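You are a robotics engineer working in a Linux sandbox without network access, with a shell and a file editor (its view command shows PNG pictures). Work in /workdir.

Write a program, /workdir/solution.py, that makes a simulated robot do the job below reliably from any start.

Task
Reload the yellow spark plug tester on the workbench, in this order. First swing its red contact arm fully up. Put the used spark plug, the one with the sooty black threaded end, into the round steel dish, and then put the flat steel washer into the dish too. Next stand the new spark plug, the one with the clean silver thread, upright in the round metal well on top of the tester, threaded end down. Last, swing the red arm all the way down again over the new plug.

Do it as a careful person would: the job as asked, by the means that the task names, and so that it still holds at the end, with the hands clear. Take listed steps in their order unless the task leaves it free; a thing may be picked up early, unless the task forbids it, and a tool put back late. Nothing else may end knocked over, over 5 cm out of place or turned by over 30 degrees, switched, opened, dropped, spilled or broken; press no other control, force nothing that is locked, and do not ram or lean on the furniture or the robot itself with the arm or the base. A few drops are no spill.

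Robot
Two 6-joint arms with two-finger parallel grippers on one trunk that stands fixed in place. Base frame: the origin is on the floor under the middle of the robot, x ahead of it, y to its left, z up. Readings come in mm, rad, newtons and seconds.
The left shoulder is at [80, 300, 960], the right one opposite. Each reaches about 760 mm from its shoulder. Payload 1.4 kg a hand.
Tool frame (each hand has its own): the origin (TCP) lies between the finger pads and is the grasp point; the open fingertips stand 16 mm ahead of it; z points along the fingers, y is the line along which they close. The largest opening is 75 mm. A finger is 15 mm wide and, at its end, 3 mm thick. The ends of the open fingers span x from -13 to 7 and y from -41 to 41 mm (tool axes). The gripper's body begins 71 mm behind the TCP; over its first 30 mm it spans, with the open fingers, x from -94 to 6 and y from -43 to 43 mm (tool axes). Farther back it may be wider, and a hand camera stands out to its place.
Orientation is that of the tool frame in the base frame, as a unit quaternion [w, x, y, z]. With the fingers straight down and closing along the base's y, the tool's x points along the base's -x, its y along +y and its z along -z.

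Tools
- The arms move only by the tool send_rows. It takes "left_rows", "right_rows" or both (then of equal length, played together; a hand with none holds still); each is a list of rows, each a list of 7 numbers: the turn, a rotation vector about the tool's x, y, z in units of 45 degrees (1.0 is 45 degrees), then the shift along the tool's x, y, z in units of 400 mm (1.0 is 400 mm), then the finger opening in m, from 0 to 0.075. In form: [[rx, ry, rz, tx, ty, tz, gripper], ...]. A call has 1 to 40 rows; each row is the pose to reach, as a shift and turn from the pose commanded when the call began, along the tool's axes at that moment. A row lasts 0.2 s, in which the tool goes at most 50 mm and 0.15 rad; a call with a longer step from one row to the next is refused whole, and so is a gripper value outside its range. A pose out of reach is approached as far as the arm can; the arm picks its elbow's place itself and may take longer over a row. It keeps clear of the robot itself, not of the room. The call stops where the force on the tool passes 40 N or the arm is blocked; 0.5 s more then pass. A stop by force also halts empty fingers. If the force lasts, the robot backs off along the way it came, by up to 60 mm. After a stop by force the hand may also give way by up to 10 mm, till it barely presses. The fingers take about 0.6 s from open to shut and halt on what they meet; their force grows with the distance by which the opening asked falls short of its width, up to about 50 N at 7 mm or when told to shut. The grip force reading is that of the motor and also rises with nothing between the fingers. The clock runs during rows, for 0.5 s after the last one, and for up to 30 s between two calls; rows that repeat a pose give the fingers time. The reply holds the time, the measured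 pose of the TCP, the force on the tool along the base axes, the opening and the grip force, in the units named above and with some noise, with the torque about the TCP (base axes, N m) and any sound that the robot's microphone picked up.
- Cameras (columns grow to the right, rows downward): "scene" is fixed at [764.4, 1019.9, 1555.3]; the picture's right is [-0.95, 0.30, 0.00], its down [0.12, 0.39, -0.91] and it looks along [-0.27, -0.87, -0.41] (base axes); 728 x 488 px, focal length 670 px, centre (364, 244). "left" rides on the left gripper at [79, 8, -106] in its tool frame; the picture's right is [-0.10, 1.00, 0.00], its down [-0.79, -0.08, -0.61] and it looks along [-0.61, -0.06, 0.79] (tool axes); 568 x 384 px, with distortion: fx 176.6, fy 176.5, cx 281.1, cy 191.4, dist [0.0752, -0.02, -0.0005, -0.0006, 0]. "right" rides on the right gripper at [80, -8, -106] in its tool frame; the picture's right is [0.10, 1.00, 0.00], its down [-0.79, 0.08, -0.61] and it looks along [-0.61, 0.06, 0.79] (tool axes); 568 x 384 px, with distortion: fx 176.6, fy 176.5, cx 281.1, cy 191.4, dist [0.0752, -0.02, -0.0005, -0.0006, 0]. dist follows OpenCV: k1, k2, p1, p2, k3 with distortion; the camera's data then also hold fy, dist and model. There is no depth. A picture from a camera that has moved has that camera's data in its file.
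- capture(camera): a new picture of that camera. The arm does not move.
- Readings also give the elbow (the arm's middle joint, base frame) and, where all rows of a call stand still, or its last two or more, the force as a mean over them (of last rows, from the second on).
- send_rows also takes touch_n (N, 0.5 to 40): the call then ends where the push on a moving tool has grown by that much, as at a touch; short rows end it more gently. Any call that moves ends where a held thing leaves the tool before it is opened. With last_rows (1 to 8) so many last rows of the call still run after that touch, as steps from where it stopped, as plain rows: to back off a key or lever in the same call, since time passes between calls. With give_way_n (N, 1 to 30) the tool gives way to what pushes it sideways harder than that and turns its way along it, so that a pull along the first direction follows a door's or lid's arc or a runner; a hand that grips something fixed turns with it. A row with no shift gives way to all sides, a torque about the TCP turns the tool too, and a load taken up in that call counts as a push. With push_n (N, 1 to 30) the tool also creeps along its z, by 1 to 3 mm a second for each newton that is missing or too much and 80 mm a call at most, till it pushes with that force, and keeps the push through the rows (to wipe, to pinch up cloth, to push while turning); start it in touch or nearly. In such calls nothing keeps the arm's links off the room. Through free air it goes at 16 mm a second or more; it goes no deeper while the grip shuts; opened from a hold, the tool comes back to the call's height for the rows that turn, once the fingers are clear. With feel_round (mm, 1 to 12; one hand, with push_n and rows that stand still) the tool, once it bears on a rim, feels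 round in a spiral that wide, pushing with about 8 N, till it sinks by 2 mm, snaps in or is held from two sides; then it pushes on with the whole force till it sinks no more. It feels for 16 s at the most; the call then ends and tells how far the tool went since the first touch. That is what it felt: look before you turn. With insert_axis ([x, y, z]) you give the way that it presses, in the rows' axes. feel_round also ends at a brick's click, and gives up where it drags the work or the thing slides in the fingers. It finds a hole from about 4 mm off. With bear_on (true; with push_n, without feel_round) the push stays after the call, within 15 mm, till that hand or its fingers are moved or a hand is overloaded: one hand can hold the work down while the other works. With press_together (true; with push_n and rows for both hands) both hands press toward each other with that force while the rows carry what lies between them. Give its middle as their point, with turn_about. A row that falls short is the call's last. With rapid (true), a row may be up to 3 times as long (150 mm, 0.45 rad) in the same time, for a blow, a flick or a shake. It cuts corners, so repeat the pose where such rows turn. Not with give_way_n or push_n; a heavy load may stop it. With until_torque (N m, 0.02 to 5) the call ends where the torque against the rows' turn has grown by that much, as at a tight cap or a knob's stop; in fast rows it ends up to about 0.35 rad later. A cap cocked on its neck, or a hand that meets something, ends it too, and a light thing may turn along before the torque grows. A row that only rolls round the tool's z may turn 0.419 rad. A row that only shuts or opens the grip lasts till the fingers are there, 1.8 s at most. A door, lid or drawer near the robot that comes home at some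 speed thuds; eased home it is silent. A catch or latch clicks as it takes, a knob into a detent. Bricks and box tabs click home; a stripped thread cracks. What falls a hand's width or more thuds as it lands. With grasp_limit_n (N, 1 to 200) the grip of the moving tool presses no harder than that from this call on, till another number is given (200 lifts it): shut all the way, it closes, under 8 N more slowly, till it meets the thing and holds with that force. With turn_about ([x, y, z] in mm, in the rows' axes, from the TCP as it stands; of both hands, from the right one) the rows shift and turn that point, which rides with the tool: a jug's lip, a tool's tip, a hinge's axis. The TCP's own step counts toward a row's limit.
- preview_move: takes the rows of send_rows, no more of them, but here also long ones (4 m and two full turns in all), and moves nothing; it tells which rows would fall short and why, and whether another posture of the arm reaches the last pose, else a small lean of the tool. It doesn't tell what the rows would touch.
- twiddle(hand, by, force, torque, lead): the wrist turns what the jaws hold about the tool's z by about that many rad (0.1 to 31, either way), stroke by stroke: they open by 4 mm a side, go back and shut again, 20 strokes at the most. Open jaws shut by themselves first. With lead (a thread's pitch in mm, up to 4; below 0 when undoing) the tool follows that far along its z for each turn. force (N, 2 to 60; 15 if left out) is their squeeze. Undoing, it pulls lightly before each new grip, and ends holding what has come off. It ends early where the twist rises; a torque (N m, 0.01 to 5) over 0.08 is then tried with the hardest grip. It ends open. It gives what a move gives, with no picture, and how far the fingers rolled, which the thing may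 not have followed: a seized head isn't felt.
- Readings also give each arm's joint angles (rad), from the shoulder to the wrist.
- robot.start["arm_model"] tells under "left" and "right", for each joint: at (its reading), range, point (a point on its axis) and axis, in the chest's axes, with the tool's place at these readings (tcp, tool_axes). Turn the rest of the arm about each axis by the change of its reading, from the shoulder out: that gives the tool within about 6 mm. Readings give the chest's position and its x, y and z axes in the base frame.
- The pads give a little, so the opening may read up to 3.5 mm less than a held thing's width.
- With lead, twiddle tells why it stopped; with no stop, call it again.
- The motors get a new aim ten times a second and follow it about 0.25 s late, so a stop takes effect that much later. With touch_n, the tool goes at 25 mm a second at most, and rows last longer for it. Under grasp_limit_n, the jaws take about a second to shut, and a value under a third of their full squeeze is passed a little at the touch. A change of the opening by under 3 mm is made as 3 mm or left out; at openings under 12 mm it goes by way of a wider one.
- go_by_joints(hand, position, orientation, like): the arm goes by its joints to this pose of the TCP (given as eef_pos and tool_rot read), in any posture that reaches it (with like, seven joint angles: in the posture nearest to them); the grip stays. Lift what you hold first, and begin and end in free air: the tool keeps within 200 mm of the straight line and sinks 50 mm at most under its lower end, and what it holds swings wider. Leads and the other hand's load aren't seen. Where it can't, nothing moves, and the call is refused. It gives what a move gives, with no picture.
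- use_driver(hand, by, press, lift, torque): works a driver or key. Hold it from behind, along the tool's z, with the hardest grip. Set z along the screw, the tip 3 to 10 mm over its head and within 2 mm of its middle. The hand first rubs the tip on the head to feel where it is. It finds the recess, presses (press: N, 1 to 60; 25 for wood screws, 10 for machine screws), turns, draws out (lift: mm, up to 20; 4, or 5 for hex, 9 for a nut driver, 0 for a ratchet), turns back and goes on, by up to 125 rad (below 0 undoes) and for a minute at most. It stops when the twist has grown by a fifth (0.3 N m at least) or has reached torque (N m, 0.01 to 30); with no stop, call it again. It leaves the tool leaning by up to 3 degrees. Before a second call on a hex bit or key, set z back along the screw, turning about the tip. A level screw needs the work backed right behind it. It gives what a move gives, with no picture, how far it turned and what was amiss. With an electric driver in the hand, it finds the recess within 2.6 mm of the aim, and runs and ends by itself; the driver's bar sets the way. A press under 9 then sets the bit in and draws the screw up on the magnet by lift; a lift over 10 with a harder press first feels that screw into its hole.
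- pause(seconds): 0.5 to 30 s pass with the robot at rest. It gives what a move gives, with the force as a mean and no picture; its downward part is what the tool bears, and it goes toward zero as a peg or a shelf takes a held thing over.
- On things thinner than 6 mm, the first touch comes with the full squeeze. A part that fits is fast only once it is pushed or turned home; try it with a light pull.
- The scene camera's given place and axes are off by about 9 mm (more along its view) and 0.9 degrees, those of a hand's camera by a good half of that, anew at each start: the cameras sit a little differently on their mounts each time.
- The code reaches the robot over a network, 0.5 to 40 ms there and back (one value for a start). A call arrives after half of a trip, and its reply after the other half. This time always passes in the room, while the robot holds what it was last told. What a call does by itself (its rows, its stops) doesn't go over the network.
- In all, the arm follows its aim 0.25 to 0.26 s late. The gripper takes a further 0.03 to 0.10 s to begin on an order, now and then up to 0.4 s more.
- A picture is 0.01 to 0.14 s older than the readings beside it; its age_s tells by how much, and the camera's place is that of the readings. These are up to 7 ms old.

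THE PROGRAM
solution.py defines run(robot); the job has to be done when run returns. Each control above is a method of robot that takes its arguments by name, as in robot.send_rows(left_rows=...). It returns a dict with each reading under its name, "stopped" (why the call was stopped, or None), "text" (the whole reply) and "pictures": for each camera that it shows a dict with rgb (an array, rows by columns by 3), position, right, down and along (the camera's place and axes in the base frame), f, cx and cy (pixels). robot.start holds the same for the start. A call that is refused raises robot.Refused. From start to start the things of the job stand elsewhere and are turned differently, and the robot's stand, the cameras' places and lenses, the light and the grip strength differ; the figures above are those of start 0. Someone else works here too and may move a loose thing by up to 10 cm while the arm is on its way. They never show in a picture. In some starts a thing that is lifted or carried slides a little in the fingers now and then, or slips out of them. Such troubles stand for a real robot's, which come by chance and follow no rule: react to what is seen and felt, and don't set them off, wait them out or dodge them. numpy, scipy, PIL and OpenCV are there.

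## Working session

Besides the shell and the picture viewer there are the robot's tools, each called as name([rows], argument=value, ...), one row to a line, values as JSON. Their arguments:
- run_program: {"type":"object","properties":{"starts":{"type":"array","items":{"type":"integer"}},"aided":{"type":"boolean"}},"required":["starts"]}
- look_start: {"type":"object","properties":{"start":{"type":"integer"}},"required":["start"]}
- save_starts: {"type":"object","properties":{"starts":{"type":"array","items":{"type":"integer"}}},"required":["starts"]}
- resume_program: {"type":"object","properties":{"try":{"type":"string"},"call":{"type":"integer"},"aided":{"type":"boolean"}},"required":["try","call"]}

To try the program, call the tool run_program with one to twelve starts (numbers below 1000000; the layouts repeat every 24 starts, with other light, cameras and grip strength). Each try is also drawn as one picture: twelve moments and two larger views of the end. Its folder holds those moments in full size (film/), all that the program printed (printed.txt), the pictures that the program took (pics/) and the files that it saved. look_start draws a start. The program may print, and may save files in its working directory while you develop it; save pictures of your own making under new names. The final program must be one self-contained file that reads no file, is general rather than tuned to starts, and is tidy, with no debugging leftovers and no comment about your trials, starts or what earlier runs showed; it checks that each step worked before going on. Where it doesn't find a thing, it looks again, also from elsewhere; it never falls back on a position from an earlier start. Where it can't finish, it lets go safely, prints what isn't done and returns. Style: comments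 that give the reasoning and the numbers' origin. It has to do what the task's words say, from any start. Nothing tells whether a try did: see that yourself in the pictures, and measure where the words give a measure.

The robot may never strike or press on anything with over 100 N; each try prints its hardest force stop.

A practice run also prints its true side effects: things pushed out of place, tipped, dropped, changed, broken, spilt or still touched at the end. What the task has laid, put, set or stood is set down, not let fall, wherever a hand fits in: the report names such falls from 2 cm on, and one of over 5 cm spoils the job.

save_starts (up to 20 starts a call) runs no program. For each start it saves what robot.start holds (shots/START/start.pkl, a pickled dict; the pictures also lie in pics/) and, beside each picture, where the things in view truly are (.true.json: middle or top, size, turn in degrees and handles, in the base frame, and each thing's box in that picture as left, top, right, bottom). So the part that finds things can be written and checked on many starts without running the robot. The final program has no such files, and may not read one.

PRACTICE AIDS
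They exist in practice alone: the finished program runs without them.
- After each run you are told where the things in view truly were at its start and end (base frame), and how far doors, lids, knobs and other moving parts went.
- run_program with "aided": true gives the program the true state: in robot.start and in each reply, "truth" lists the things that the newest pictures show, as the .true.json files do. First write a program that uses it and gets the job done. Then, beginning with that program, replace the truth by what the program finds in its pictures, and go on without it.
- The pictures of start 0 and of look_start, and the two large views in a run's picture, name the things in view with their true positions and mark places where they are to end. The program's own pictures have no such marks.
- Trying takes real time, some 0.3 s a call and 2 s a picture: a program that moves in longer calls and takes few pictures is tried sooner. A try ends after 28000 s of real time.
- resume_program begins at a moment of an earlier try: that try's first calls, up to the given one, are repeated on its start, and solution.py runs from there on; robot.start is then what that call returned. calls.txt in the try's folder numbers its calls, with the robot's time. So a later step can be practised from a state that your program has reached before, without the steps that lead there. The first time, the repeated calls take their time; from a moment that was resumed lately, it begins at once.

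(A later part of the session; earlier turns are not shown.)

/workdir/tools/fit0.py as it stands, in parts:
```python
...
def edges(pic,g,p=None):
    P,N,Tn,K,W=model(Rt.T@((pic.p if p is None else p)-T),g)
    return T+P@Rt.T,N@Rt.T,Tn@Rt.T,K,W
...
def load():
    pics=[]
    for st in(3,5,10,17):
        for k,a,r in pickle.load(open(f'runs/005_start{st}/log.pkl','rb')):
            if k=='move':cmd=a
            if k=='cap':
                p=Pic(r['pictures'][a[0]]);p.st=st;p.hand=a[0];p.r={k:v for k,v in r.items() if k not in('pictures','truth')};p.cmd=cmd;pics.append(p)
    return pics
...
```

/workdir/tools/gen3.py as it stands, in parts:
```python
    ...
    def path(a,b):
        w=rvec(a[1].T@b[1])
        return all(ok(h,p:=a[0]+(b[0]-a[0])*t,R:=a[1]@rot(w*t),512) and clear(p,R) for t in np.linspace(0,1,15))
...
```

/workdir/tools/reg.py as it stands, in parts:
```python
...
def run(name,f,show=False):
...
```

View /workdir/view/a.png

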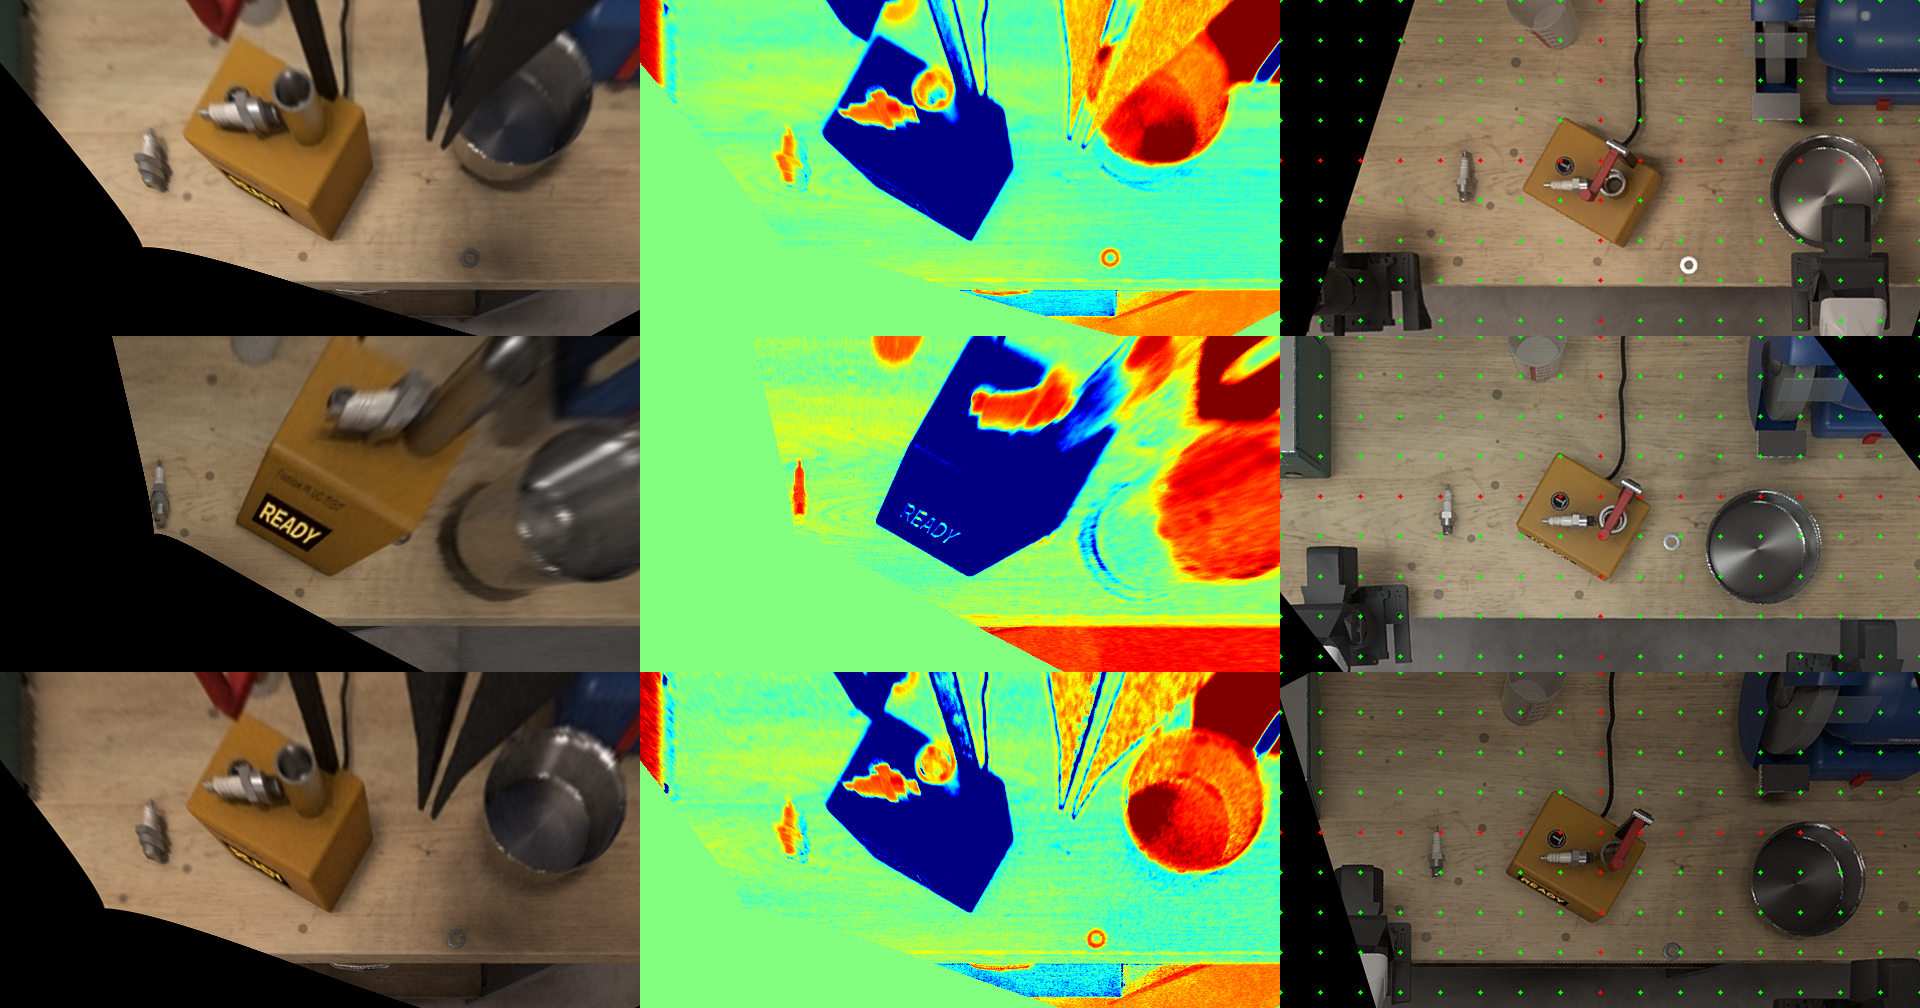

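```bash
cd /workdir; python3 - <<'E'
import sys;sys.path.insert(0,'tools')
from reg import *
run('x',lambda r:np.c_[(r['J']*g)[:,3:]*3,r['M']*sc*3,r['B']*sc*4,(r['J']*r['tau']*g)[:,1:5],(r['J']*np.tanh(r['tau']/.1)*g)[:,4],r['J']*np.tanh(r['lag']/.002)*g],True)
for st in(3,5,10,17):
  for h in('left','right'):
    L=np.degrees([r['lag'] for r in rows if r['st']==st and r['hand']==h]);print(st,h,np.percentile(L,8,axis=0),np.percentile(L,92,axis=0))
print(np.array([r['tau'] for r in rows]).mean(0),np.array([r['tau'] for r in rows]).std(0))
import pickle
for s in range(24):
    d=pickle.load(open(f'shots/{s}/start.pkl','rb'));c=d['pictures']['right'];print(c['f'],c['cx'],c['dist'][0],end='; ')
E
```

```text
3 l [ 0.43 -0.33  0.56  0.61  1.04  0.09 -0.46  0.31 -0.59  1.39 -1.1   1.52  0.25 -1.23 -0.28  0.04  0.08  0.11  1.09 -0.02 -0.13 -0.03 -0.   -0.01  0.05 -0.03]
3 r [ 0.99  0.39 -0.63 -2.58  1.33  2.91 -0.11  0.08 -0.64  2.61  1.58  0.86 -0.41 -1.29  0.42  0.07  0.02  0.27 -0.55  0.34 -0.13 -0.04  0.01 -0.01 -0.05 -0.05]
5 l [-0.96  0.54 -0.35 -1.94 -2.01  2.49  0.55 -0.08  0.31 -2.11  1.64  2.    0.15 -1.07  0.43  0.04  0.09  0.1   0.07  0.16 -0.13 -0.03 -0.02 -0.01 -0.02 -0.05]
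5 r [-0.42  0.13 -0.46  0.31 -1.03 -1.72 -1.41 -0.41  0.16 -0.39  0.56  3.15 -0.05 -1.85 -0.    0.09  0.17  0.01  0.3   0.13 -0.15 -0.04  0.   -0.01 -0.01 -0.03]
10 l [ 1.45  0.26  0.31  2.19  0.59 -0.86  0.25  0.18  0.06  4.94  0.38  1.1   0.56 -1.45 -0.1   0.06  0.11  0.07 -0.22  0.22 -0.15 -0.06  0.   -0.   -0.06 -0.04]
10 r [ 0.82 -0.2   0.04  1.27 -1.35 -3.49 -0.05 -0.42  0.58  2.49 -0.63 -0.04 -0.6  -0.48 -0.06  0.04  0.04  0.18 -0.    0.22 -0.16 -0.04 -0.01 -0.02 -0.06 -0.1 ]
17 l [-0.58  0.62 -0.67  1.63 -0.93 -0.93  0.14  0.31  0.53 -1.27  2.18  1.19  0.01 -0.65  0.62  0.04 -0.01  0.29  0.11  0.18 -0.17 -0.04 -0.02 -0.   -0.04 -0.04]
17 r [ 0.5   0.25  1.32 -1.49  0.35  1.19  0.38 -0.27  0.13  1.56  0.17  1.88 -0.19 -1.67  0.26  0.07  0.09  0.13  0.17  0.17 -0.17 -0.04 -0.01 -0.01 -0.04 -0.05]
x rms [0.59 0.7  0.86] [0.17 0.22 0.19]
3 left [-0.34 -0.83 -0.79 -0.41 -0.47 -0.64] [0.38 0.6  0.76 0.5  0.59 0.43]
3 right [-0.3  -0.25 -1.57 -0.47 -0.52 -0.39] [0.24 1.31 0.24 1.06 0.49 0.52]
5 left [-0.25 -0.64 -0.77 -0.45 -0.38 -0.41] [0.17 0.73 0.44 0.54 0.56 0.58]
5 right [-0.29 -0.53 -0.76 -0.43 -0.58 -0.51] [0.23 0.88 0.33 0.68 0.44 0.42]
10 left [-0.26 -0.65 -0.83 -0.55 -0.61 -0.47] [0.19 0.83 0.53 0.75 0.3  0.29]
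10 right [-0.27 -0.59 -0.93 -0.43 -0.57 -0.41] [0.33 0.68 0.41 0.66 0.44 0.41]
17 left [-0.26 -0.88 -0.97 -0.38 -0.53 -0.29] [0.29 0.69 0.53 0.71 0.47 0.53]
17 right [-0.13 -0.5  -0.82 -0.55 -0.4  -0.42] [0.33 0.88 0.45 0.68 0.44 0.42]
[ 0.    8.12  6.05  1.04 -0.04  0.  ] [0.   1.37 0.39 0.33 0.18 0.  ]
176.6 281.1 0.0752; 176.6 281.1 0.0752; 176.6 281.1 0.0752; 176.6 281.1 0.0752; 176.6 281.1 0.0752; 176.6 281.1 0.0752; 176.6 281.1 0.0752; 176.6 281.1 0.0752; 176.6 281.1 0.0752; 176.6 281.1 0.0752; 176.6 281.1 0.0752; 176.6 281.1 0.0752; 176.6 281.1 0.0752; 176.6 281.1 0.0752; 176.6 281.1 0.0752; 176.6 281.1 0.0752; 176.6 281.1 0.0752; 176.6 281.1 0.0752; 176.6 281.1 0.0752; 176.6 281.1 0.0752; 176.6 281.1 0.0752; 176.6 281.1 0.0752; 176.6 281.1 0.0752; 176.6 281.1 0.0752; 
```

```bash
mkdir -p /workdir/src; cd /workdir; cat > src/p1_base.py <<'E'
"""Reload the spark plug tester.

The arms' readings are off by a centimetre and some degrees, while the plug's hexagon has about
1 mm of room in the well. So the tester, whose shape is known, serves as a calibration target:
each hand picture that shows it improves a model of that arm's errors, and the fingers in the
same pictures show how the camera sits on the hand. All places are given in the base frame as
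tied to the tester, in mm and rad. Loose things are found anew right before they are taken.
"""
import cv2
import numpy as np
from scipy.spatial.transform import Rotation

DEG = np.pi / 180
EYE = np.eye(3)
UP = EYE[2]

# ---- Shapes of the things, measured in rectified pictures --------------------------------------
BENCH = 900.0               # height of the tester's foot; a deviation ends up in the arms' models
# Tester frame: origin under its middle, x along the case towards the well, y towards the post.
CASE = np.array([70.0, 55.0, 30.0])         # half sizes
CASE_ROUNDING = 5.0
CASE_TOP = BENCH + 60.0
DISPLAY_X, DISPLAY_Y, DISPLAY_Z = (-52.4, 22.1), -55.75, (13.6, 36.9)
POST_MIDDLE, POST = np.array([35.0, 46.5, 99.0]), np.array([8.4, 6.1, 40.0])
KEY, KEY_RADIUS = np.array([-35.0, 0.0, 62.0]), 12.0
WELL = np.array([35.0, 10.0, 60.0])         # middle of its floor
WELL_DEPTH, WELL_RADIUS = 26.0, 16.6        # outer radius; the bore's is 13
HINGE = np.array([35.0, 46.2, 134.3])
KNOB_ALONG, KNOB_ABOVE, KNOB_RADIUS = 66.0, 13.0, 7.0    # knob's middle, from the hinge
LEVER_DOWN, LEVER_UP = 0.0, 110 * DEG       # the stops of the red contact arm ("lever" below)
# A plug's sections: from, to (from its middle towards the thread), radius.
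THREAD, SHELL, HEXAGON = (23.5, 33.5, 6.8), (14.3, 23.5, 9.7), (5.0, 14.3, 11.4)
CERAMIC, CONE, TERMINAL = (-20.0, 5.0, 6.5), (-24.0, -20.0, 4.5), (-33.5, -24.0, 2.5)
PLUG_SECTIONS = (TERMINAL, CONE, CERAMIC, HEXAGON, SHELL, THREAD)
PLUG_HALF = 33.5
PLUG_LYING = 10.5                           # height of the axis when it lies on its hexagon
WASHER_RADIUS, WASHER_HOLE, WASHER_THICK = 12.0, 6.5, 2.8
DISH_RADIUS, DISH_FLOOR_RADIUS, DISH_HEIGHT, DISH_FLOOR = 74.0, 60.0, 41.0, BENCH + 3.0

# ---- Shape of the hand (tool frame), from its own pictures and from touching the bench ---------
# A finger is a flat triangle. Outline of its pad (x, z), from the straight edge on the camera's
# side round the tip to the sloping back edge, and its thickness along z.
PAD = np.array([[6.5, -50], [6.5, 16.3], [-2.5, 16.3], [-4.3, 14], [-16.7, 4], [-25.8, -6],
                [-33.9, -16], [-42.4, -26]])
FINGER_Z = np.array([-40, -34, -26, -18, -12, -7, 0, 7, 14.0])
FINGER_THICK = np.array([19.3, 16.8, 13.5, 10.2, 7.7, 6.7, 5.5, 4.25, 3.0])
TIP_THICK = 2.7


class Failed(Exception):
    """A step didn't work out; the message says why."""


# ---- Geometry; most functions take stacks of vectors or matrices -------------------------------
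def norm(v):
    return np.linalg.norm(v, axis=-1)


def unit(v):
    v = np.asarray(v, float)
    return v / np.maximum(norm(v), 1e-9)[..., None]


def turn(vector):
    """Rotation matrix of a rotation vector."""
    vector = np.asarray(vector, float)
    return Rotation.from_rotvec(vector.reshape(-1, 3)).as_matrix().reshape(vector.shape + (3,))


def turn_vector(matrix):
    return Rotation.from_matrix(matrix.reshape(-1, 3, 3)).as_rotvec().reshape(matrix.shape[:-1])


def flip(matrix):
    return np.swapaxes(matrix, -1, -2)


def apply(matrix, vector):
    return (matrix @ np.asarray(vector, float)[..., None])[..., 0]


def heading(angle):
    """Level unit vector at this angle from x."""
    return np.stack([np.cos(angle), np.sin(angle), np.zeros(np.shape(angle))], -1)


def times(amounts, vector):
    return np.asarray(amounts, float)[..., None] * vector


def tool_axes(azimuth, tilt, roll=0.0):
    """Fingers leaning by tilt from straight down towards azimuth; the camera below at roll 0."""
    return turn(times(azimuth, UP)) @ turn(times(np.pi - tilt, EYE[1])) @ turn(times(roll, UP))


def combinations(*values):
    return [grid.ravel() for grid in np.meshgrid(*values, indexing="ij")]


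def level_grid(middle, half, step, height):
    """Points of a level rectangle, shaped (x, y, 3)."""
    xs, ys = (m + np.arange(-h, h + step / 2, step) for m, h in zip(middle, half))
    return np.stack(np.meshgrid(xs, ys, [height], indexing="ij"), -1)[:, :, 0]


def box_distance(beyond):
    """Signed distance from a box or cylinder, given how far a point is beyond each face."""
    return norm(np.maximum(beyond, 0)) + np.minimum(beyond.max(-1), 0)


def rod_distance(points, a, b):
    share = np.clip((points - a) @ (b - a) / ((b - a) @ (b - a)), 0, 1)
    return norm(points - a - times(share, b - a))


E
cat > src/p2_view.py <<'E'
# ---- Pictures ----------------------------------------------------------------------------------
YELLOW, DARK = 0, 1     # layers of View.contrast


class View:
    """A picture with its camera's pose. Colours are taken relative to the bench's wood, which
    cancels the light and the camera's colour cast."""

    def __init__(self, picture, place, axes):
        self.rgb = np.asarray(picture["rgb"], np.float32)
        self.focal = np.array([picture["f"], picture.get("fy", picture["f"])])
        self.centre = np.array([picture["cx"], picture["cy"]]) - 0.5     # to pixel middles
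        self.lens = np.array(picture.get("dist", np.zeros(5)), float)[:4]
        self.place, self.axes = place, axes
        self.unhidden = np.ones(self.rgb.shape[:2], np.uint8)

    def project(self, points, place=None, axes=None):
        local = (points - (self.place if place is None else place)) @ (
            self.axes if axes is None else axes)
        flat = local[..., :2] / np.maximum(local[..., 2:], 1e-3)
        # The lens's polynomial folds back beyond the picture's corners, so it is held there.
        x, y = np.clip(flat[..., 0], -2, 2), np.clip(flat[..., 1], -2, 2)
        r2 = np.minimum(x * x + y * y, 4.3)
        k1, k2, p1, p2 = self.lens
        skew = np.stack([2 * p1 * x * y + p2 * (r2 + 2 * x * x),
                         2 * p2 * x * y + p1 * (r2 + 2 * y * y)], -1)
        return self.centre + self.focal * (times(1 + k1 * r2 + k2 * r2 * r2, flat) + skew)

    def pixel_size(self, point):
        return norm(point - self.place) / self.focal[0]

    def hide(self, corners):
        """Leave out what lies behind the convex body with these corners."""
        hull = cv2.convexHull(np.clip(self.project(corners), -3000, 3000).astype(np.int32))
        cv2.fillConvexPoly(self.unhidden, hull, 0)
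        cv2.polylines(self.unhidden, [hull], True, 0, 4)

    def shows(self, pixels):
        return sample(self.unhidden, pixels) > 0

    def in_frame(self, pixels, margin=4):
        return ((pixels > margin) & (pixels < np.array(self.rgb.shape[1::-1]) - margin)).all(-1)

    def wood_colour(self):
        """Median colour of the bench within the arms' reach, most of which is bare."""
        pixels = self.project(level_grid((600, 0), (100, 330), 8, BENCH))
        return np.median(sample(self.rgb, pixels)[self.shows(pixels)], axis=0)

    def develop(self, wood):
        self.colour = cv2.GaussianBlur(self.rgb / wood, (0, 0), 0.6)
        red, green, blue = cv2.split(self.colour)
        self.contrast = np.dstack([red - blue, -red])
        self.light = np.log((red + green + blue) / 3 + 0.05)
        # Greyness is 0 for wood, also in knots and shadows, 0.18 for steel and ceramic and -0.5
        # for the tester's paint. Redness is 0.1 for that paint and 0.5 for the lever.
        self.grey = (blue - red) / (blue + red + 0.04)
        self.red = (red - green) / (red + green + 0.1)


def sample(image, pixels):
    """The image's values at these pixels; 0 outside of it."""
    flat = np.clip(pixels.reshape(-1, 2), -9, 9999).astype(np.float32)
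    rows = np.pad(flat, ((0, -len(flat) % 1024), (0, 0))).reshape(-1, 1024, 2)
    values = cv2.remap(image, rows, None, cv2.INTER_LINEAR)
    return values.reshape((-1,) + image.shape[2:])[:len(flat)].reshape(
        pixels.shape[:-1] + image.shape[2:])


class Outline:
    """Points on a body's edges, each with the edge's direction, the way out of the body and
    the contrast layer that falls on that way."""

    def __init__(self):
        self.points, self.along, self.out = (np.zeros((0, 3)) for _ in range(3))
        self.layer = np.zeros(0, int)

    def add_line(self, a, b, count, out, layer):
        a, b = np.asarray(a, float), np.asarray(b, float)
        self.points = np.r_[self.points, a + times((np.arange(count) + 0.5) / count, b - a)]
        self.along = np.r_[self.along, np.tile(unit(b - a), (count, 1))]
        self.out = np.r_[self.out, np.tile(out, (count, 1))]
        self.layer = np.r_[self.layer, [layer] * count]

    def add_box(self, middle, half, rounding, eye, counts, layer):
        """The silhouette of a box with rounded edges; counts are the points per x, y, z edge."""
        inner = EYE * (half - rounding)
        for i in np.flatnonzero(counts):
            for one, other in zip(*combinations([1, -1], [1, -1])):
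                u, v = one * inner[i - 1], other * inner[i - 2]
                for out in grazing(middle + u + v, EYE[i], rounding, eye):
                    if out @ u >= 0 and out @ v >= 0:
                        on = middle + u + v + rounding * out
                        self.add_line(on - inner[i], on + inner[i], counts[i], out, layer)

    def moved(self, place, axes):
        self.points = place + self.points @ axes.T
        self.along, self.out = self.along @ axes.T, self.out @ axes.T
        return self

    def drawn(self, view, place=None, axes=None):
        """Pixels of the points and the outward normals of their edges in the picture."""
        pixels, along, out = view.project(
            np.stack([self.points, self.points + self.along, self.points + self.out]), place, axes)
        normals = unit(along - pixels)[:, ::-1] * [1, -1]
        return pixels, times(np.sign(((out - pixels) * normals).sum(1)), normals)


def grazing(point, axis, radius, eye):
    """The two normals of a cylinder at which the eye's rays graze it."""
    towards = eye - point - axis * ((eye - point) @ axis)
    cosine = min(radius / max(norm(towards), 1e-6), 0.99)
    side = np.sqrt(1 - cosine ** 2) * np.cross(axis, unit(towards))
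    return cosine * unit(towards) + side, cosine * unit(towards) - side


def find_edges(view, pixels, normals, layer, reach):
    """Offset (px) along each normal to the steepest fall of its layer, and the size of that."""
    steps = np.arange(-reach - 1.5, reach + 1.6, 0.5)
    lines = pixels[:, None] + steps[:, None] * normals[:, None]
    each = np.arange(len(pixels))
    across = (normals[:, ::-1] * [1, -1])[:, None]
    profile = sum(sample(view.contrast, lines + k * across)[each, :, layer] for k in (-1, 0, 1))
    fall, steps = (profile[:, :-4] - profile[:, 4:]) / 3, steps[3:-3]
    before, here, after = fall[:, :-2], fall[:, 1:-1], fall[:, 2:]
    peaks = here * (here >= before) * (here >= after) * np.exp(-0.5 * (steps / reach) ** 2)
    best = peaks.argmax(1)
    before, here, after = before[each, best], here[each, best], after[each, best]
    between = np.clip((after - before) / np.maximum(2 * here - before - after, 1e-6), -1, 1)
    return steps[best] + between / 4, here


def pose_change(place, axes, from_place, from_axes):
    """Shift and turn (6 numbers, in the outer frame) that lead from one pose to another."""
    return np.concatenate([place - from_place, turn_vector(axes @ flip(from_axes))], -1)


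def search_camera(view, outline, place, axes, span, rolls):
    """Coarse camera pose: of a grid, span mm each way, the one with most contrast on the edges."""
    smooth = cv2.GaussianBlur(view.contrast, (0, 0), 2)
    slopes = [cv2.Sobel(smooth, -1, *order) / 8 for order in ((1, 0), (0, 1))]
    normals = outline.drawn(view, place, axes)[1]
    ahead = unit(outline.points.mean(0) - place)
    side = unit(np.cross(ahead, UP))
    a, b, c = combinations(np.linspace(-1, 1, 23), np.linspace(-1, 1, 23), [-0.4, 0, 0.4])
    places = place + span * (times(a, side) + times(b, np.cross(ahead, side)) + times(c, ahead))
    each = np.arange(len(normals))
    found = []
    for rolled in turn(times(rolls, ahead)) @ axes:
        pixels = view.project(outline.points, places[:, None], rolled)
        fall = -sum(sample(slope, pixels)[:, each, outline.layer] * normals[:, k]
                    for k, slope in enumerate(slopes))
        scores = np.clip(fall, 0, 0.06).sum(1)
        found.append((scores.max(), places[scores.argmax()], rolled))
    return max(found, key=lambda f: f[0])[1:]


def fit_camera(view, outline_from, guess, prior, spread, usable):
    """Refine a camera pose so that an outline lies on the picture's edges. prior is the pose
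    expected, spread its covariance. Gives the pose, what the edges alone tell about it (matrix
    and vector of the normal equations) and the number and share of the points that fit."""
    place, axes = guess
    firmness = np.linalg.inv(spread)
    for reach in (6, 4, 3, 2, 2, 2):
        outline = outline_from(place)
        pixels, normals = outline.drawn(view, place, axes)
        offsets, falls = find_edges(view, pixels, normals, outline.layer, reach)
        offsets += np.where(outline.layer == YELLOW, 0.19, -0.08)   # blur shifts the edges so
        counted = usable(pixels)
        nudged = [view.project(outline.points, place + 1e-4 * e, axes) for e in EYE]
        nudged += [view.project(outline.points, place, turn(1e-4 * e) @ axes) for e in EYE]
        slopes = ((np.array(nudged) - pixels) * normals).sum(-1) * counted / 1e-4
        pull, step = firmness @ pose_change(place, axes, *prior), np.zeros(6)
        for _ in range(4):
            misses = (offsets - step @ slopes) / (0.3 * reach)
            weights = counted * np.clip((falls - 0.06) / 0.12, 0, 1) / (1 + misses ** 2) ** 2
            # Edges scatter by 0.15 px, but neighbours err alike, so each counts as 0.5 px.
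            weighted = slopes * weights / 0.5 ** 2
            matrix, vector = weighted @ slopes.T, weighted @ offsets
            step = np.linalg.solve(matrix + firmness, vector - pull)
        place, axes = place + step[:3], turn(step[3:]) @ axes
    fitting = weights.sum()
    return (place, axes, matrix, vector - matrix @ step), fitting, fitting / max(counted.sum(), 1)


def finger_outline(opening):
    """The fingers' edges that the hand's camera sees against the background."""
    outline = Outline()
    for side in (1, -1):
        outer = np.c_[6 + 0.0045 * (16 - FINGER_Z), side * (opening / 2 + FINGER_THICK), FINGER_Z]
        x, z = PAD[3:].T
        back = np.c_[x, side * (opening / 2 + 0.46 - 0.049 * z), z]     # the pads toe in a little
        for edge, out in ((outer, side), (back, -side)):
            for a, b in zip(edge, edge[1:]):
                outline.add_line(a, b, 3, out * EYE[1], DARK)
        tip = np.array([6, side * (opening / 2 + 1), 15.5])
        outline.add_line(tip - 0.1 * EYE[1], tip + 0.1 * EYE[1], 3, unit([1, 0, 1]), DARK)
    return outline


def hand_shadows(opening):
    """Corners of convex bodies that cover the gripper in its own camera's picture."""
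    half = opening / 2
    bodies = [[(x, y, z) for x in (-94, 8) for y in (-46, 46) for z in (-58, -100)],
              [(x, y, z) for x in (-60, -12) for y in (-32, 32) for z in (-90, -150)]]
    stations = [(16, -3, 2.7), (-12, -31, 7.7), (-42, -62, 21), (-64, -94, 27)]  # z, back, thick
    for side in (1, -1):
        for pair in zip(stations, stations[1:]):
            bodies.append([(x, side * y, z) for z, back, thick in pair
                           for x, y in ((6.5, half), (6.5, half + thick), (back, half))])
    return [np.array(body, float) for body in bodies]


def hand_spheres(opening):
    """Spheres (x, y, z, radius) that stand for the hand when its way is planned."""
    half = opening / 2
    finger = [(5, 1.4, 14.8, 1.5), (-1.5, 1.4, 14.8, 1.5), (4, 2.3, 6, 2.5), (-11, 2.3, 5, 2.5),
              (3, 3.3, -4, 3.5), (-21, 3, -5, 3.5), (2, 5, -15, 5), (-29, 4, -17, 5),
              (0, 8, -28, 8), (-42, 6, -33, 7), (-3, 14, -47, 13), (-45, 14, -52, 12),
              (-84, 12, -56, 11)]
    spheres = [(x, side * (half + y), z, r) for x, y, z, r in finger for side in (1, -1)]
    spheres += [(x, y, -72, 14) for x in (-83, -44, -5) for y in (-33, 0, 33)]      # body
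    spheres += [(-44, 0, -105, 31), (-44, 0, -140, 31), (-44, 0, -180, 40), (-105, 0, -166, 40)]
    spheres += [(25, 0, -119, 10), (55, 0, -117, 12), (85, 0, -114, 22)]            # camera
    return np.array(spheres, float)


E
cat > src/p3_arm.py <<'E'
# ---- The arms ----------------------------------------------------------------------------------
# From robot.start["arm_model"], with the arm stretched upwards: the axis of each of the six
# joints and the link that follows it. Both arms use the right one's sense of turning here.
JOINT_AXES = EYE[[2, 1, 1, 1, 0, 2]]
LINKS = np.array([[20, 0, 0], [0, 0, 264], [-60, 0, 245], [0, 0, 74], [0, 0, 0], [44, 0, 166.3]])
UPPER_ARM, FOREARM, FOREARM_BEND = 264.0, np.hypot(60, 245), np.arctan2(60, 245)
# The ranges of the joints; the elbow is kept from stretching, where it would lose a direction.
JOINT_LOW = np.array([-1.5, -1.0, FOREARM_BEND + 0.16, -1.535, -1.45, -2.059])
JOINT_HIGH = np.array([1.5, 2.0, 3.0, 1.535, 1.45, 2.059])
# Friction stops each joint this far short of its command; by the gears' play, the link stays
# a little more behind. Both were measured over many poses.
STICKING = np.array([0.27, 0.7, 0.65, 0.52, 0.47, 0.44]) * DEG
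PLAY = np.array([0.15, 0.04, 0.01, 0.01, 0.04, 0.05]) * DEG
# The unknown errors of an arm, and how large each is apt to be.
BASE_SHIFT, BASE_TURN, ZEROS, SAG, MOUNT_SHIFT, MOUNT_TURN = (
    slice(0, 3), slice(3, 6), slice(6, 12), slice(12, 15), slice(15, 18), slice(18, 21))
ERROR_SIZES = np.r_[15, 25, 12, np.array([0.8, 0.8, 2.5, 0.1, 0.4, 0.3, 2.8, 1.4, 2.2]) * DEG,
                    np.array([0.08, 0.3, 0.12]) * DEG, 6, 6, 6, np.full(3, 0.35 * DEG)]


def forward(joints):
    """Tool pose from the foot of the arm (its first axis, at the shoulder's height)."""
    place, axes = 0.0, EYE
    for i, link in enumerate(LINKS):
        axes = axes @ turn(times(joints[..., i], JOINT_AXES[i]))
        place = place + axes @ link
    return place, axes


def inverse(place, axes):
    """Joints for a tool pose; beyond reach, the elbow's comes out below its range. The last two
    axes meet in a point in the arm's upright plane, which leaves a two-link problem."""
    wrist = place - axes @ LINKS[5]
    azimuth = np.arctan2(wrist[..., 1], wrist[..., 0])
    local = turn(times(-azimuth, UP)) @ axes
    pitch = np.arctan2(local[..., 0, 2], local[..., 2, 2]) % (2 * np.pi)
    out = norm(wrist[..., :2]) - LINKS[0, 0] - LINKS[3, 2] * np.sin(pitch)
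    up = wrist[..., 2] - LINKS[3, 2] * np.cos(pitch)
    cosine = (out ** 2 + up ** 2 - UPPER_ARM ** 2 - FOREARM ** 2) / (2 * UPPER_ARM * FOREARM)
    bend = np.arccos(np.clip(cosine, -1, 1))
    shoulder = np.arctan2(out, up) - np.arctan2(FOREARM * np.sin(bend),
                                                UPPER_ARM + FOREARM * np.cos(bend))
    elbow = bend + FOREARM_BEND
    return np.stack([azimuth, shoulder, elbow, pitch - shoulder - elbow,
                     -np.arcsin(np.clip(local[..., 1, 2], -1, 1)),
                     np.arctan2(local[..., 1, 0], local[..., 1, 1])], -1)


def joint_room(joints):
    """Least distance of a joint from its limits. The nearly stretched elbow turns far for a
    small step of the hand, so its distance counts a quarter."""
    return np.minimum((joints - JOINT_LOW) * [1, 1, 0.25, 1, 1, 1], JOINT_HIGH - joints).min(-1)


class Arm:
    """One arm: its readings, the model of their errors, and moves to true poses."""

    def __init__(self, robot, name):
        self.robot, self.name = robot, name
        self.side = 1 if name == "left" else -1
        self.foot = np.array([60.0, 300.0 * self.side, 960.0])
        self.errors = np.zeros(len(ERROR_SIZES))
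        self.covariance = np.diag(ERROR_SIZES ** 2)
        self.sightings = []         # fitted camera poses, from which the errors are estimated
        self.sense = np.zeros(6)    # side of the friction band at which each joint rests, -1 to 1
        self.droop = np.zeros(6)    # command less reading, without the friction's part
        self.held = None            # the thing in the fingers, with its pose in the tool frame
        self.wood = None
        self.read(robot.start)
        self.command, self.aim = self.joints.copy(), self.joints.copy()
        self.asked_opening = min(self.opening, 75.0)
        picture = robot.start["pictures"][name]
        place, axes = forward(self.joints)
        camera = np.array([picture["right"], picture["down"], picture["along"]]).T
        self.given_mount = ((picture["position"] - self.foot - place) @ axes,
                            axes.T @ turn(turn_vector(camera)))

    def read(self, reply):
        """Take over a reply. The joint angles are coarser than the pose, which refines them."""
        q = np.array(reply[self.name + "_joint angles"])
        joints = np.r_[-self.side * q[0], q[1], q[3], q[4], -self.side * (q[5:] - [np.pi / 2, 0])]
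        place = reply[self.name + "_eef_pos"] - self.foot
        axes = Rotation.from_quat(np.roll(reply[self.name + "_tool_rot"], -1)).as_matrix()
        noise = np.repeat([0.1, 1e-3], 3)
        slopes = pose_change(*forward(joints + 7e-4 * np.eye(6)), *forward(joints)) / noise
        miss = pose_change(place, axes, *forward(joints)) / noise
        self.joints = joints + 7e-4 * np.linalg.solve(slopes @ slopes.T + np.eye(6), slopes @ miss)
        self.opening = reply[self.name + "_gripper_width"]
        self.force = np.array(reply[self.name + "_force"])

    # -- From readings to true poses and back
    def deflection(self, joints, errors):
        """Link angles less motor angles: wrong zeros, and sag that grows with gravity's lever."""
        pitch = joints[..., 1:4].sum(-1)
        zero = np.zeros_like(pitch)
        reach = 2.6 * np.sin(joints[..., 1]) - 1.5
        lean = np.tanh(5 * np.sin(joints[..., 4]) * np.cos(pitch))
        loads = np.stack([zero, reach, zero, np.sin(pitch), lean, zero], -1)
        sag = errors[..., SAG] + np.array([0.16, 0.25, 0.18]) * DEG
        return errors[..., ZEROS] + loads * sag[..., [0, 0, 0, 1, 2, 2]]

    def pose_at(self, joints, errors=None):
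        errors = self.errors if errors is None else errors
        place, axes = forward(joints + self.deflection(joints, errors))
        base = turn(errors[..., BASE_TURN])
        return self.foot + errors[..., BASE_SHIFT] + apply(base, place), base @ axes

    def joints_for(self, place, axes):
        base = turn(self.errors[BASE_TURN])
        joints = inverse((place - self.foot - self.errors[BASE_SHIFT]) @ base, base.T @ axes)
        return joints - self.deflection(joints - self.errors[ZEROS], self.errors)

    @property
    def links(self):
        """The present joint angles behind the gears' play."""
        return self.joints - PLAY * self.sense

    @property
    def pose(self):
        return self.pose_at(self.links)

    def camera_pose(self, joints, errors):
        """The camera's true pose at these joints; with None for them, in the tool frame."""
        place = self.given_mount[0] + errors[..., MOUNT_SHIFT]
        axes = turn(errors[..., MOUNT_TURN]) @ self.given_mount[1]
        if joints is None:
            return place, axes
        tool_place, tool = self.pose_at(joints, errors)
        return tool_place + apply(tool, place), tool @ axes

    def camera_slopes(self, joints):
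        """The camera's pose and how it changes with each of the errors."""
        pose, steps = self.camera_pose(joints, self.errors), 1e-3 * ERROR_SIZES
        return pose, pose_change(*self.camera_pose(joints, self.errors + np.diag(steps)),
                                 *pose).T / steps

    def learn(self, joints, fit):
        """Add a fitted camera pose and estimate the errors anew from all of them."""
        self.sightings.append((joints, fit))
        for _ in range(2):
            total, pull = np.diag(ERROR_SIZES ** -2), -self.errors / ERROR_SIZES ** 2
            for at, (place, axes, matrix, vector) in self.sightings:
                pose, slopes = self.camera_slopes(at)
                # What the model leaves out limits how much one picture can tell.
                soften = slopes.T @ np.linalg.inv(np.eye(6) + matrix @ UNMODELLED)
                total += soften @ matrix @ slopes
                pull += soften @ (matrix @ pose_change(place, axes, *pose) + vector)
            self.covariance = np.linalg.inv(total)
            self.errors = self.errors + self.covariance @ pull

    # -- Moving
    def follow(self, path, openings=None, touching=False, **options):
        """Go through these joint angles, one row each. Every joint is commanded as far beyond
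        its aim as friction and play will hold it back. Gives the reason of a stop, or None."""
        path = np.atleast_2d(path)
        openings = np.broadcast_to(self.asked_opening if openings is None else openings, len(path))
        for first in range(0, len(path), 40):
            start_place, start_axes = forward(self.command)
            rows = []
            for aim, opening in zip(path[first:first + 40], openings[first:]):
                self.sense = np.clip(self.sense + (aim - self.aim) / (0.03 * DEG), -1, 1)
                self.aim, self.asked_opening = aim, float(np.clip(opening, 0, 75))
                self.command = np.clip(aim + self.droop + (STICKING + PLAY) * self.sense,
                                       JOINT_LOW - [0, 0, 0.08, 0, 0, 0], JOINT_HIGH)
                place, axes = forward(self.command)
                rows.append(np.r_[turn_vector(start_axes.T @ axes) / (45 * DEG),
                                  (place - start_place) @ start_axes / 400,
                                  self.asked_opening / 1000].tolist())
            reply = self.robot.send_rows(**{self.name + "_rows": rows}, **options)
            self.read(reply)
            if reply["stopped"]:
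                self.command, self.aim = self.joints + self.droop, self.joints.copy()
                return reply["stopped"]
            if not touching:
                self.droop = self.command - self.joints - STICKING * self.sense
        return None

    def line_to(self, place, axes, step):
        """Joint angles along a straight way from the last aim, step mm a row."""
        start_place, start_axes = self.pose_at(self.aim)
        change = pose_change(place, axes, start_place, start_axes)
        count = int(max(norm(change[:3]) / step, norm(change[3:]) / 0.1)) + 1
        shares = np.arange(1, count + 1)[:, None] / count
        path = self.joints_for(start_place + shares * change[:3],
                               turn(shares * change[3:]) @ start_axes)
        if joint_room(path).min() < -0.03:
            raise Failed(f"a pose is out of the {self.name} arm's reach")
        return path

    def set_opening(self, opening, **options):
        return self.follow([self.aim] * 2, opening, touching=True, **options)


UNMODELLED = np.diag(np.repeat([0.45, 0.08 * DEG], 3) ** 2)


E
cat > src/p4_things.py <<'E'
# ---- The things on the bench -------------------------------------------------------------------
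class Tester:
    def __init__(self, place, yaw):
        self.place, self.axes = place, turn(yaw * UP)
        self.lever = LEVER_DOWN

    def world(self, local):
        return self.place + local @ self.axes.T

    def local(self, points):
        return (points - self.place) @ self.axes

    def outline(self, eye):
        eye = self.local(eye)
        outline = Outline()
        outline.add_box(CASE * UP, CASE, CASE_ROUNDING, eye, (24, 18, 12), YELLOW)
        # Only the post's upper part: the well or a plug may hide the rest.
        outline.add_box(POST_MIDDLE + 7 * UP, POST - 22 * UP, 1.0, eye, (0, 0, 8), DARK)
        (x0, x1), y, (z0, z1) = DISPLAY_X, DISPLAY_Y, DISPLAY_Z
        if unit(eye - [(x0 + x1) / 2, y, z1])[1] < -0.25:
            for x, z, sign in ((x0, z0, -1), (x1, z1, 1)):
                outline.add_line((x0 + 1, y, z), (x1 - 1, y, z), 14, sign * UP, DARK)
                outline.add_line((x, y, z0 + 1), (x, y, z1 - 1), 6, sign * EYE[0], DARK)
        return outline.moved(self.place, self.axes)

    def on_lever(self, angle, along=KNOB_ALONG, above=KNOB_ABOVE):
        """A point that rides on the lever; by default the middle of its knob."""
        sine, cosine = np.sin(angle), np.cos(angle)
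        return self.world(HINGE + times(above * sine - along * cosine, EYE[1])
                          + times(above * cosine + along * sine, UP))

    def covers(self, points, margin=0.0):
        return (np.abs(self.local(points)[..., :2]) < CASE[:2] + margin).all(-1)

    def case_distance(self, points):
        return box_distance(np.abs(self.local(points) - CASE * UP) - CASE)

    def fittings_distance(self, points):
        """Distance from the post, the well and the test key."""
        local = self.local(points)
        distance = box_distance(np.abs(local - POST_MIDDLE) - POST - 4 * EYE[0])   # hinge pin
        for top, radius in ((WELL + WELL_DEPTH * UP, WELL_RADIUS), (KEY, KEY_RADIUS)):
            off = local - top
            distance = np.minimum(distance, box_distance(
                np.stack([norm(off[..., :2]) - radius, off[..., 2]], -1)))
        return distance

    def lever_distance(self, points):
        hinge, end, top = self.on_lever(self.lever, np.array([0, 1, 1]) * KNOB_ALONG,
                                        np.array([0, 0, KNOB_ABOVE + 6]))
        return np.minimum(rod_distance(points, hinge, end),
                          rod_distance(points, end, top)) - KNOB_RADIUS


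def find_tester(view):
    """Place and turn of the yellow case as an uncalibrated camera shows it, or None."""
    yellow = ((view.grey < -0.3) & (view.red < 0.3) & (view.light > -1.4)).astype(np.float32)
    grid = level_grid((650, 0), (250, 500), 5, BENCH + CASE[2])
    pixels = view.project(grid)
    share = cv2.GaussianBlur(sample(yellow, pixels) * view.shows(pixels), (0, 0), 9)
    if share.max() < 0.35:
        return None
    middle = grid[np.unravel_index(share.argmax(), share.shape)] - CASE[2] * UP
    pose = view.place, view.axes
    # Fitting moves the camera; turning the tester is the same as circling round it.
    circling = np.r_[np.cross(UP, view.place - middle), UP] * 10 * DEG
    spread = np.diag(np.repeat([20, 3 * DEG], 3) ** 2) + np.outer(circling, circling)
    found = []
    for yaw in np.arange(0, 360, 15) * DEG:
        tester = Tester(middle, yaw)
        guess = search_camera(view, tester.outline(view.place), *pose, 30, [0])
        fit, count, _ = fit_camera(view, tester.outline, guess, pose, spread, view.shows)
        found.append((count, yaw, fit))
    count, yaw, (place, axes, _, _) = max(found, key=lambda f: f[0])
    if count < 70:      # of about 160 points; a wrong turn lacks the display's and the post's
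        return None
    back = view.axes @ axes.T
    middle = view.place + back @ (middle - place)
    return Tester(np.r_[middle[:2], BENCH], yaw + turn_vector(back)[2])


E
cat > tools/dev.py <<'E'


# ---- development wrapper
import pickle as _pickle, time as _time
np.set_printoptions(precision=1, suppress=True, linewidth=220)
class _Log:
    def __init__(s, robot):
        s.r = robot; s.start = robot.start; s.Refused = robot.Refused; s.n = 0
        s.log = [('start', None, s.plain(robot.start))]; s.truth = {}; s.note(robot.start)
    def plain(s, r): return {k: (v if k != 'pictures' else {c: dict(p) for c, p in v.items()}) for k, v in r.items()}
    def note(s, r):
        t = r.get('truth')
        if t:
            for e in (t['things'] if isinstance(t, dict) else t): s.truth[e['name']] = e
    def __getattr__(s, name):
        def call(**kw):
            r = getattr(s.r, name)(**kw); s.n += 1
            s.log.append((name, kw, s.plain(r))); s.note(r)
            if name == 'send_rows':
                s.last = r
                if r['stopped']: dbg('STOPPED', r['stopped'])
                for l in r['text'].split('\n'):
                    if 'sound' in l or 'heard' in l: dbg('SOUND', l)
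            return r
        return call
_lines = []; LOG = None
def dbg(*a):
    _lines.append(f'[{LOG.n if LOG else 0}] ' + ' '.join(f'{v:.2f}' if isinstance(v, (float, np.floating)) else str(v) for v in a))
_run = run
def run(robot):
    global LOG
    LOG = _Log(robot); t = _time.process_time()
    try: _run(LOG)
    finally:
        dbg('cpu', _time.process_time() - t)
        _pickle.dump(LOG.log, open('log.pkl', 'wb')); open('dbg.txt', 'w').write('\n'.join(_lines) + '\n')
E
cat > tools/e5.py <<'E'
class Job:
    def __init__(self, robot):
        self.robot = robot
        self.left, self.right = self.arms = Arm(robot, "left"), Arm(robot, "right")
        self.tester = None

    def look(self, arm):
        picture = self.robot.capture(camera=arm.name)["pictures"][arm.name]
        view = View(picture, *arm.camera_pose(arm.links, arm.errors))
        def mask():
            view.place, view.axes = arm.camera_pose(arm.links, arm.errors)
            view.unhidden[:] = 1
            place, axes = arm.pose
            for body in hand_shadows(arm.opening): view.hide(place + body @ axes.T)
        if arm.wood is None:
            mask(); arm.wood = view.wood_colour()
        view.develop(arm.wood)
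        if arm.held is None and arm.opening > 25 and sum(at is None for at, _ in arm.sightings) < 6:
            self.sight(arm, view, None, lambda eye: finger_outline(arm.opening), view.in_frame)
        mask()
        if self.tester is None:
            self.tester = find_tester(view); dbg('tester', self.tester.place, turn_vector(self.tester.axes)/DEG)
        self.sight(arm, view, arm.links, self.tester.outline, lambda p: view.shows(p) & view.in_frame(p))
        mask()
        return view

    def sight(self, arm, view, joints, outline_from, usable):
        pose, slopes = arm.camera_slopes(joints)
        spread = slopes @ arm.covariance @ slopes.T + 4 * UNMODELLED
        outline = outline_from(pose[0])
        lever = np.c_[EYE, np.cross(EYE, outline.points.mean(0) - pose[0]).T]
        doubt = np.sqrt(np.linalg.eigvalsh(lever @ spread @ lever.T)[-1])
        guess = pose
        if doubt > 2.5:
            guess = search_camera(view, outline, *pose, min(3 * doubt, 60), [0] if doubt < 8 else [-0.07, 0, 0.07])
        fit, count, share = fit_camera(view, outline_from, guess, pose, spread, usable)
        change = pose_change(*fit[:2], *pose)
        chi = change @ np.linalg.solve(spread, change)
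        dbg('sight', arm.name, 'fingers' if joints is None else 'tester', 'doubt', doubt, 'n', count, share, 'chi', chi, lever @ change)
        if count > 25 and share > 0.4 and chi < 40:
            arm.learn(joints, fit)

def go(arm, p, R, g=None):
    q = arm.joints_for(np.array(p, float), R)
    assert joint_room(q) > -0.02, (p, q)
    n = int(max(np.abs(q - arm.aim).sum() / 0.12, norm(arm.pose_at(arm.aim)[0] - p) / 35)) + 1
    return arm.follow(np.linspace(arm.aim, q, n + 1)[1:], g)
def err(arm, tag=''):
    e = pose_change(*arm.pose, *arm.pose_at(arm.aim)); dbg(tag, 'err', e[:3], e[3:] / DEG, 'dq', (arm.links - arm.aim) / DEG * 10, 'F', arm.force, arm.opening)
def run(robot):
    job = Job(robot); L, Rr = job.arms
    for a in job.arms:
        p, R = a.pose
        a.follow(a.line_to(p + [-20, 0, 125], tool_axes(0, 8 * DEG), 40))
    for a in job.arms:
        s = a.side
        go(a, [420, 220 * s, 1110], tool_axes(-20 * s * DEG, 30 * DEG), 30); job.look(a)
        go(a, [480, 160 * s, 1030], tool_axes(-20 * s * DEG, 22 * DEG, -25 * s * DEG), 75); job.look(a)
        go(a, [500, 180 * s, 1070], tool_axes(-35 * s * DEG, 35 * DEG, 40 * s * DEG), 30); job.look(a)
        go(a, [400, 220 * s, 1100], tool_axes(-25 * s * DEG, 40 * DEG), 30); job.look(a)
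    T = job.tester
    az = turn_vector(T.axes)[2] + np.pi / 2
    def at(angle):
        R = tool_axes(az, np.interp(angle / DEG, [0, 110], [62, 82]) * DEG)
        return T.on_lever(angle) - R @ [-3, 0, 4], R
    p, R = at(-4 * DEG)
    go(L, p - 50 * R[:, 2], R, 36); job.look(L); err(L)
    for k in range(3):
        L.follow(L.line_to(p - 30 * R[:, 2], R, 10)); err(L); job.look(L)
    for k in range(4):
        L.follow(L.line_to(p, R, 10)); err(L)
    job.look(L); job.look(Rr)
    L.set_opening(0, grasp_limit_n=20); err(L, 'grip')
    for ang in list(range(6, 127, 10)):
        L.follow(L.line_to(*at(ang * DEG), 5), touching=True); job.look(Rr); err(L, f"{ang} {robot.truth['tester contact arm']['now']}")
    L.follow(L.line_to(*at(110 * DEG), 5), touching=True)
    L.set_opening(36); robot.pause(seconds=2); job.look(Rr); err(L, f"open {robot.truth['tester contact arm']['now']}")
    L.set_opening(0)
    for ang in list(range(100, 30, -10)):
        L.follow(L.line_to(*at(ang * DEG), 5), touching=True); job.look(Rr); err(L, f"{ang} {robot.truth['tester contact arm']['now']}")
    L.set_opening(36); robot.pause(seconds=2); job.look(Rr); err(L, f"open {robot.truth['tester contact arm']['now']}")
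E
cat src/p[1-4]*.py tools/e5.py tools/dev.py > solution.py; python3 -c "
import solution as S,numpy as np,pickle
class R: start=pickle.load(open('shots/0/start.pkl','rb'))
for n in('left','right'):
  a=S.Arm(R,n);print(a.pose[0],a.given_mount[0],a.joints_for(*a.pose)-a.joints);s=a.side;D=S.DEG
  for p,Rm in(([420, 220 * s, 1110], S.tool_axes(-20 * s * D, 30 * D)),([480, 160 * s, 1030], S.tool_axes(-20 * s * D, 22 * D, -25 * s * D)),([500, 180 * s, 1070], S.tool_axes(-35 * s * D, 35 * D, 40 * s * D))):print(a.joints_for(np.array(p),Rm)/D,S.joint_room(a.joints_for(np.array(p),Rm)))
L=pickle.load(open('runs/006_start5/log.pkl','rb'));print(str(L[-1][2]['truth'])[:200])
"
```

```text
[397.6 299.6 885.8] [  78.9    8.4 -105.5] [-0.  0.  0. -0. -0. -0.]
[-11.5  10.2  65.3  74.9   4.3   7.4] 0.18487891189870445
[-15.8  29.8  55.9  72.3   1.6 -21.1] 0.14369596361837747
[-15.8  18.1  68.2  60.2  11.   55.9] 0.19759816707414604
[ 306.  -302.6  885.1] [  79.4   -7.9 -105.7] [-0.  0.  0. -0. -0. -0.]
[11.5 10.2 65.3 74.9 -4.3 -7.4] 0.18487891189870445
[15.8 29.8 55.9 72.3 -1.6 21.1] 0.14369596361837747
[ 15.8  18.1  68.2  60.2 -11.  -55.9] 0.19759816707414604
[{'name': 'tester contact arm', 'centre': [571.0, -15.0, 1035.0], 'handles': [[545.0, 0.0, 1044.0]], 'moves': 'turns', 'axis': [0.5, 0.87, 0.0], 'pivot': [602.0, -33.0, 1034.0], 'now': -4.0, 'shut_ope
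```

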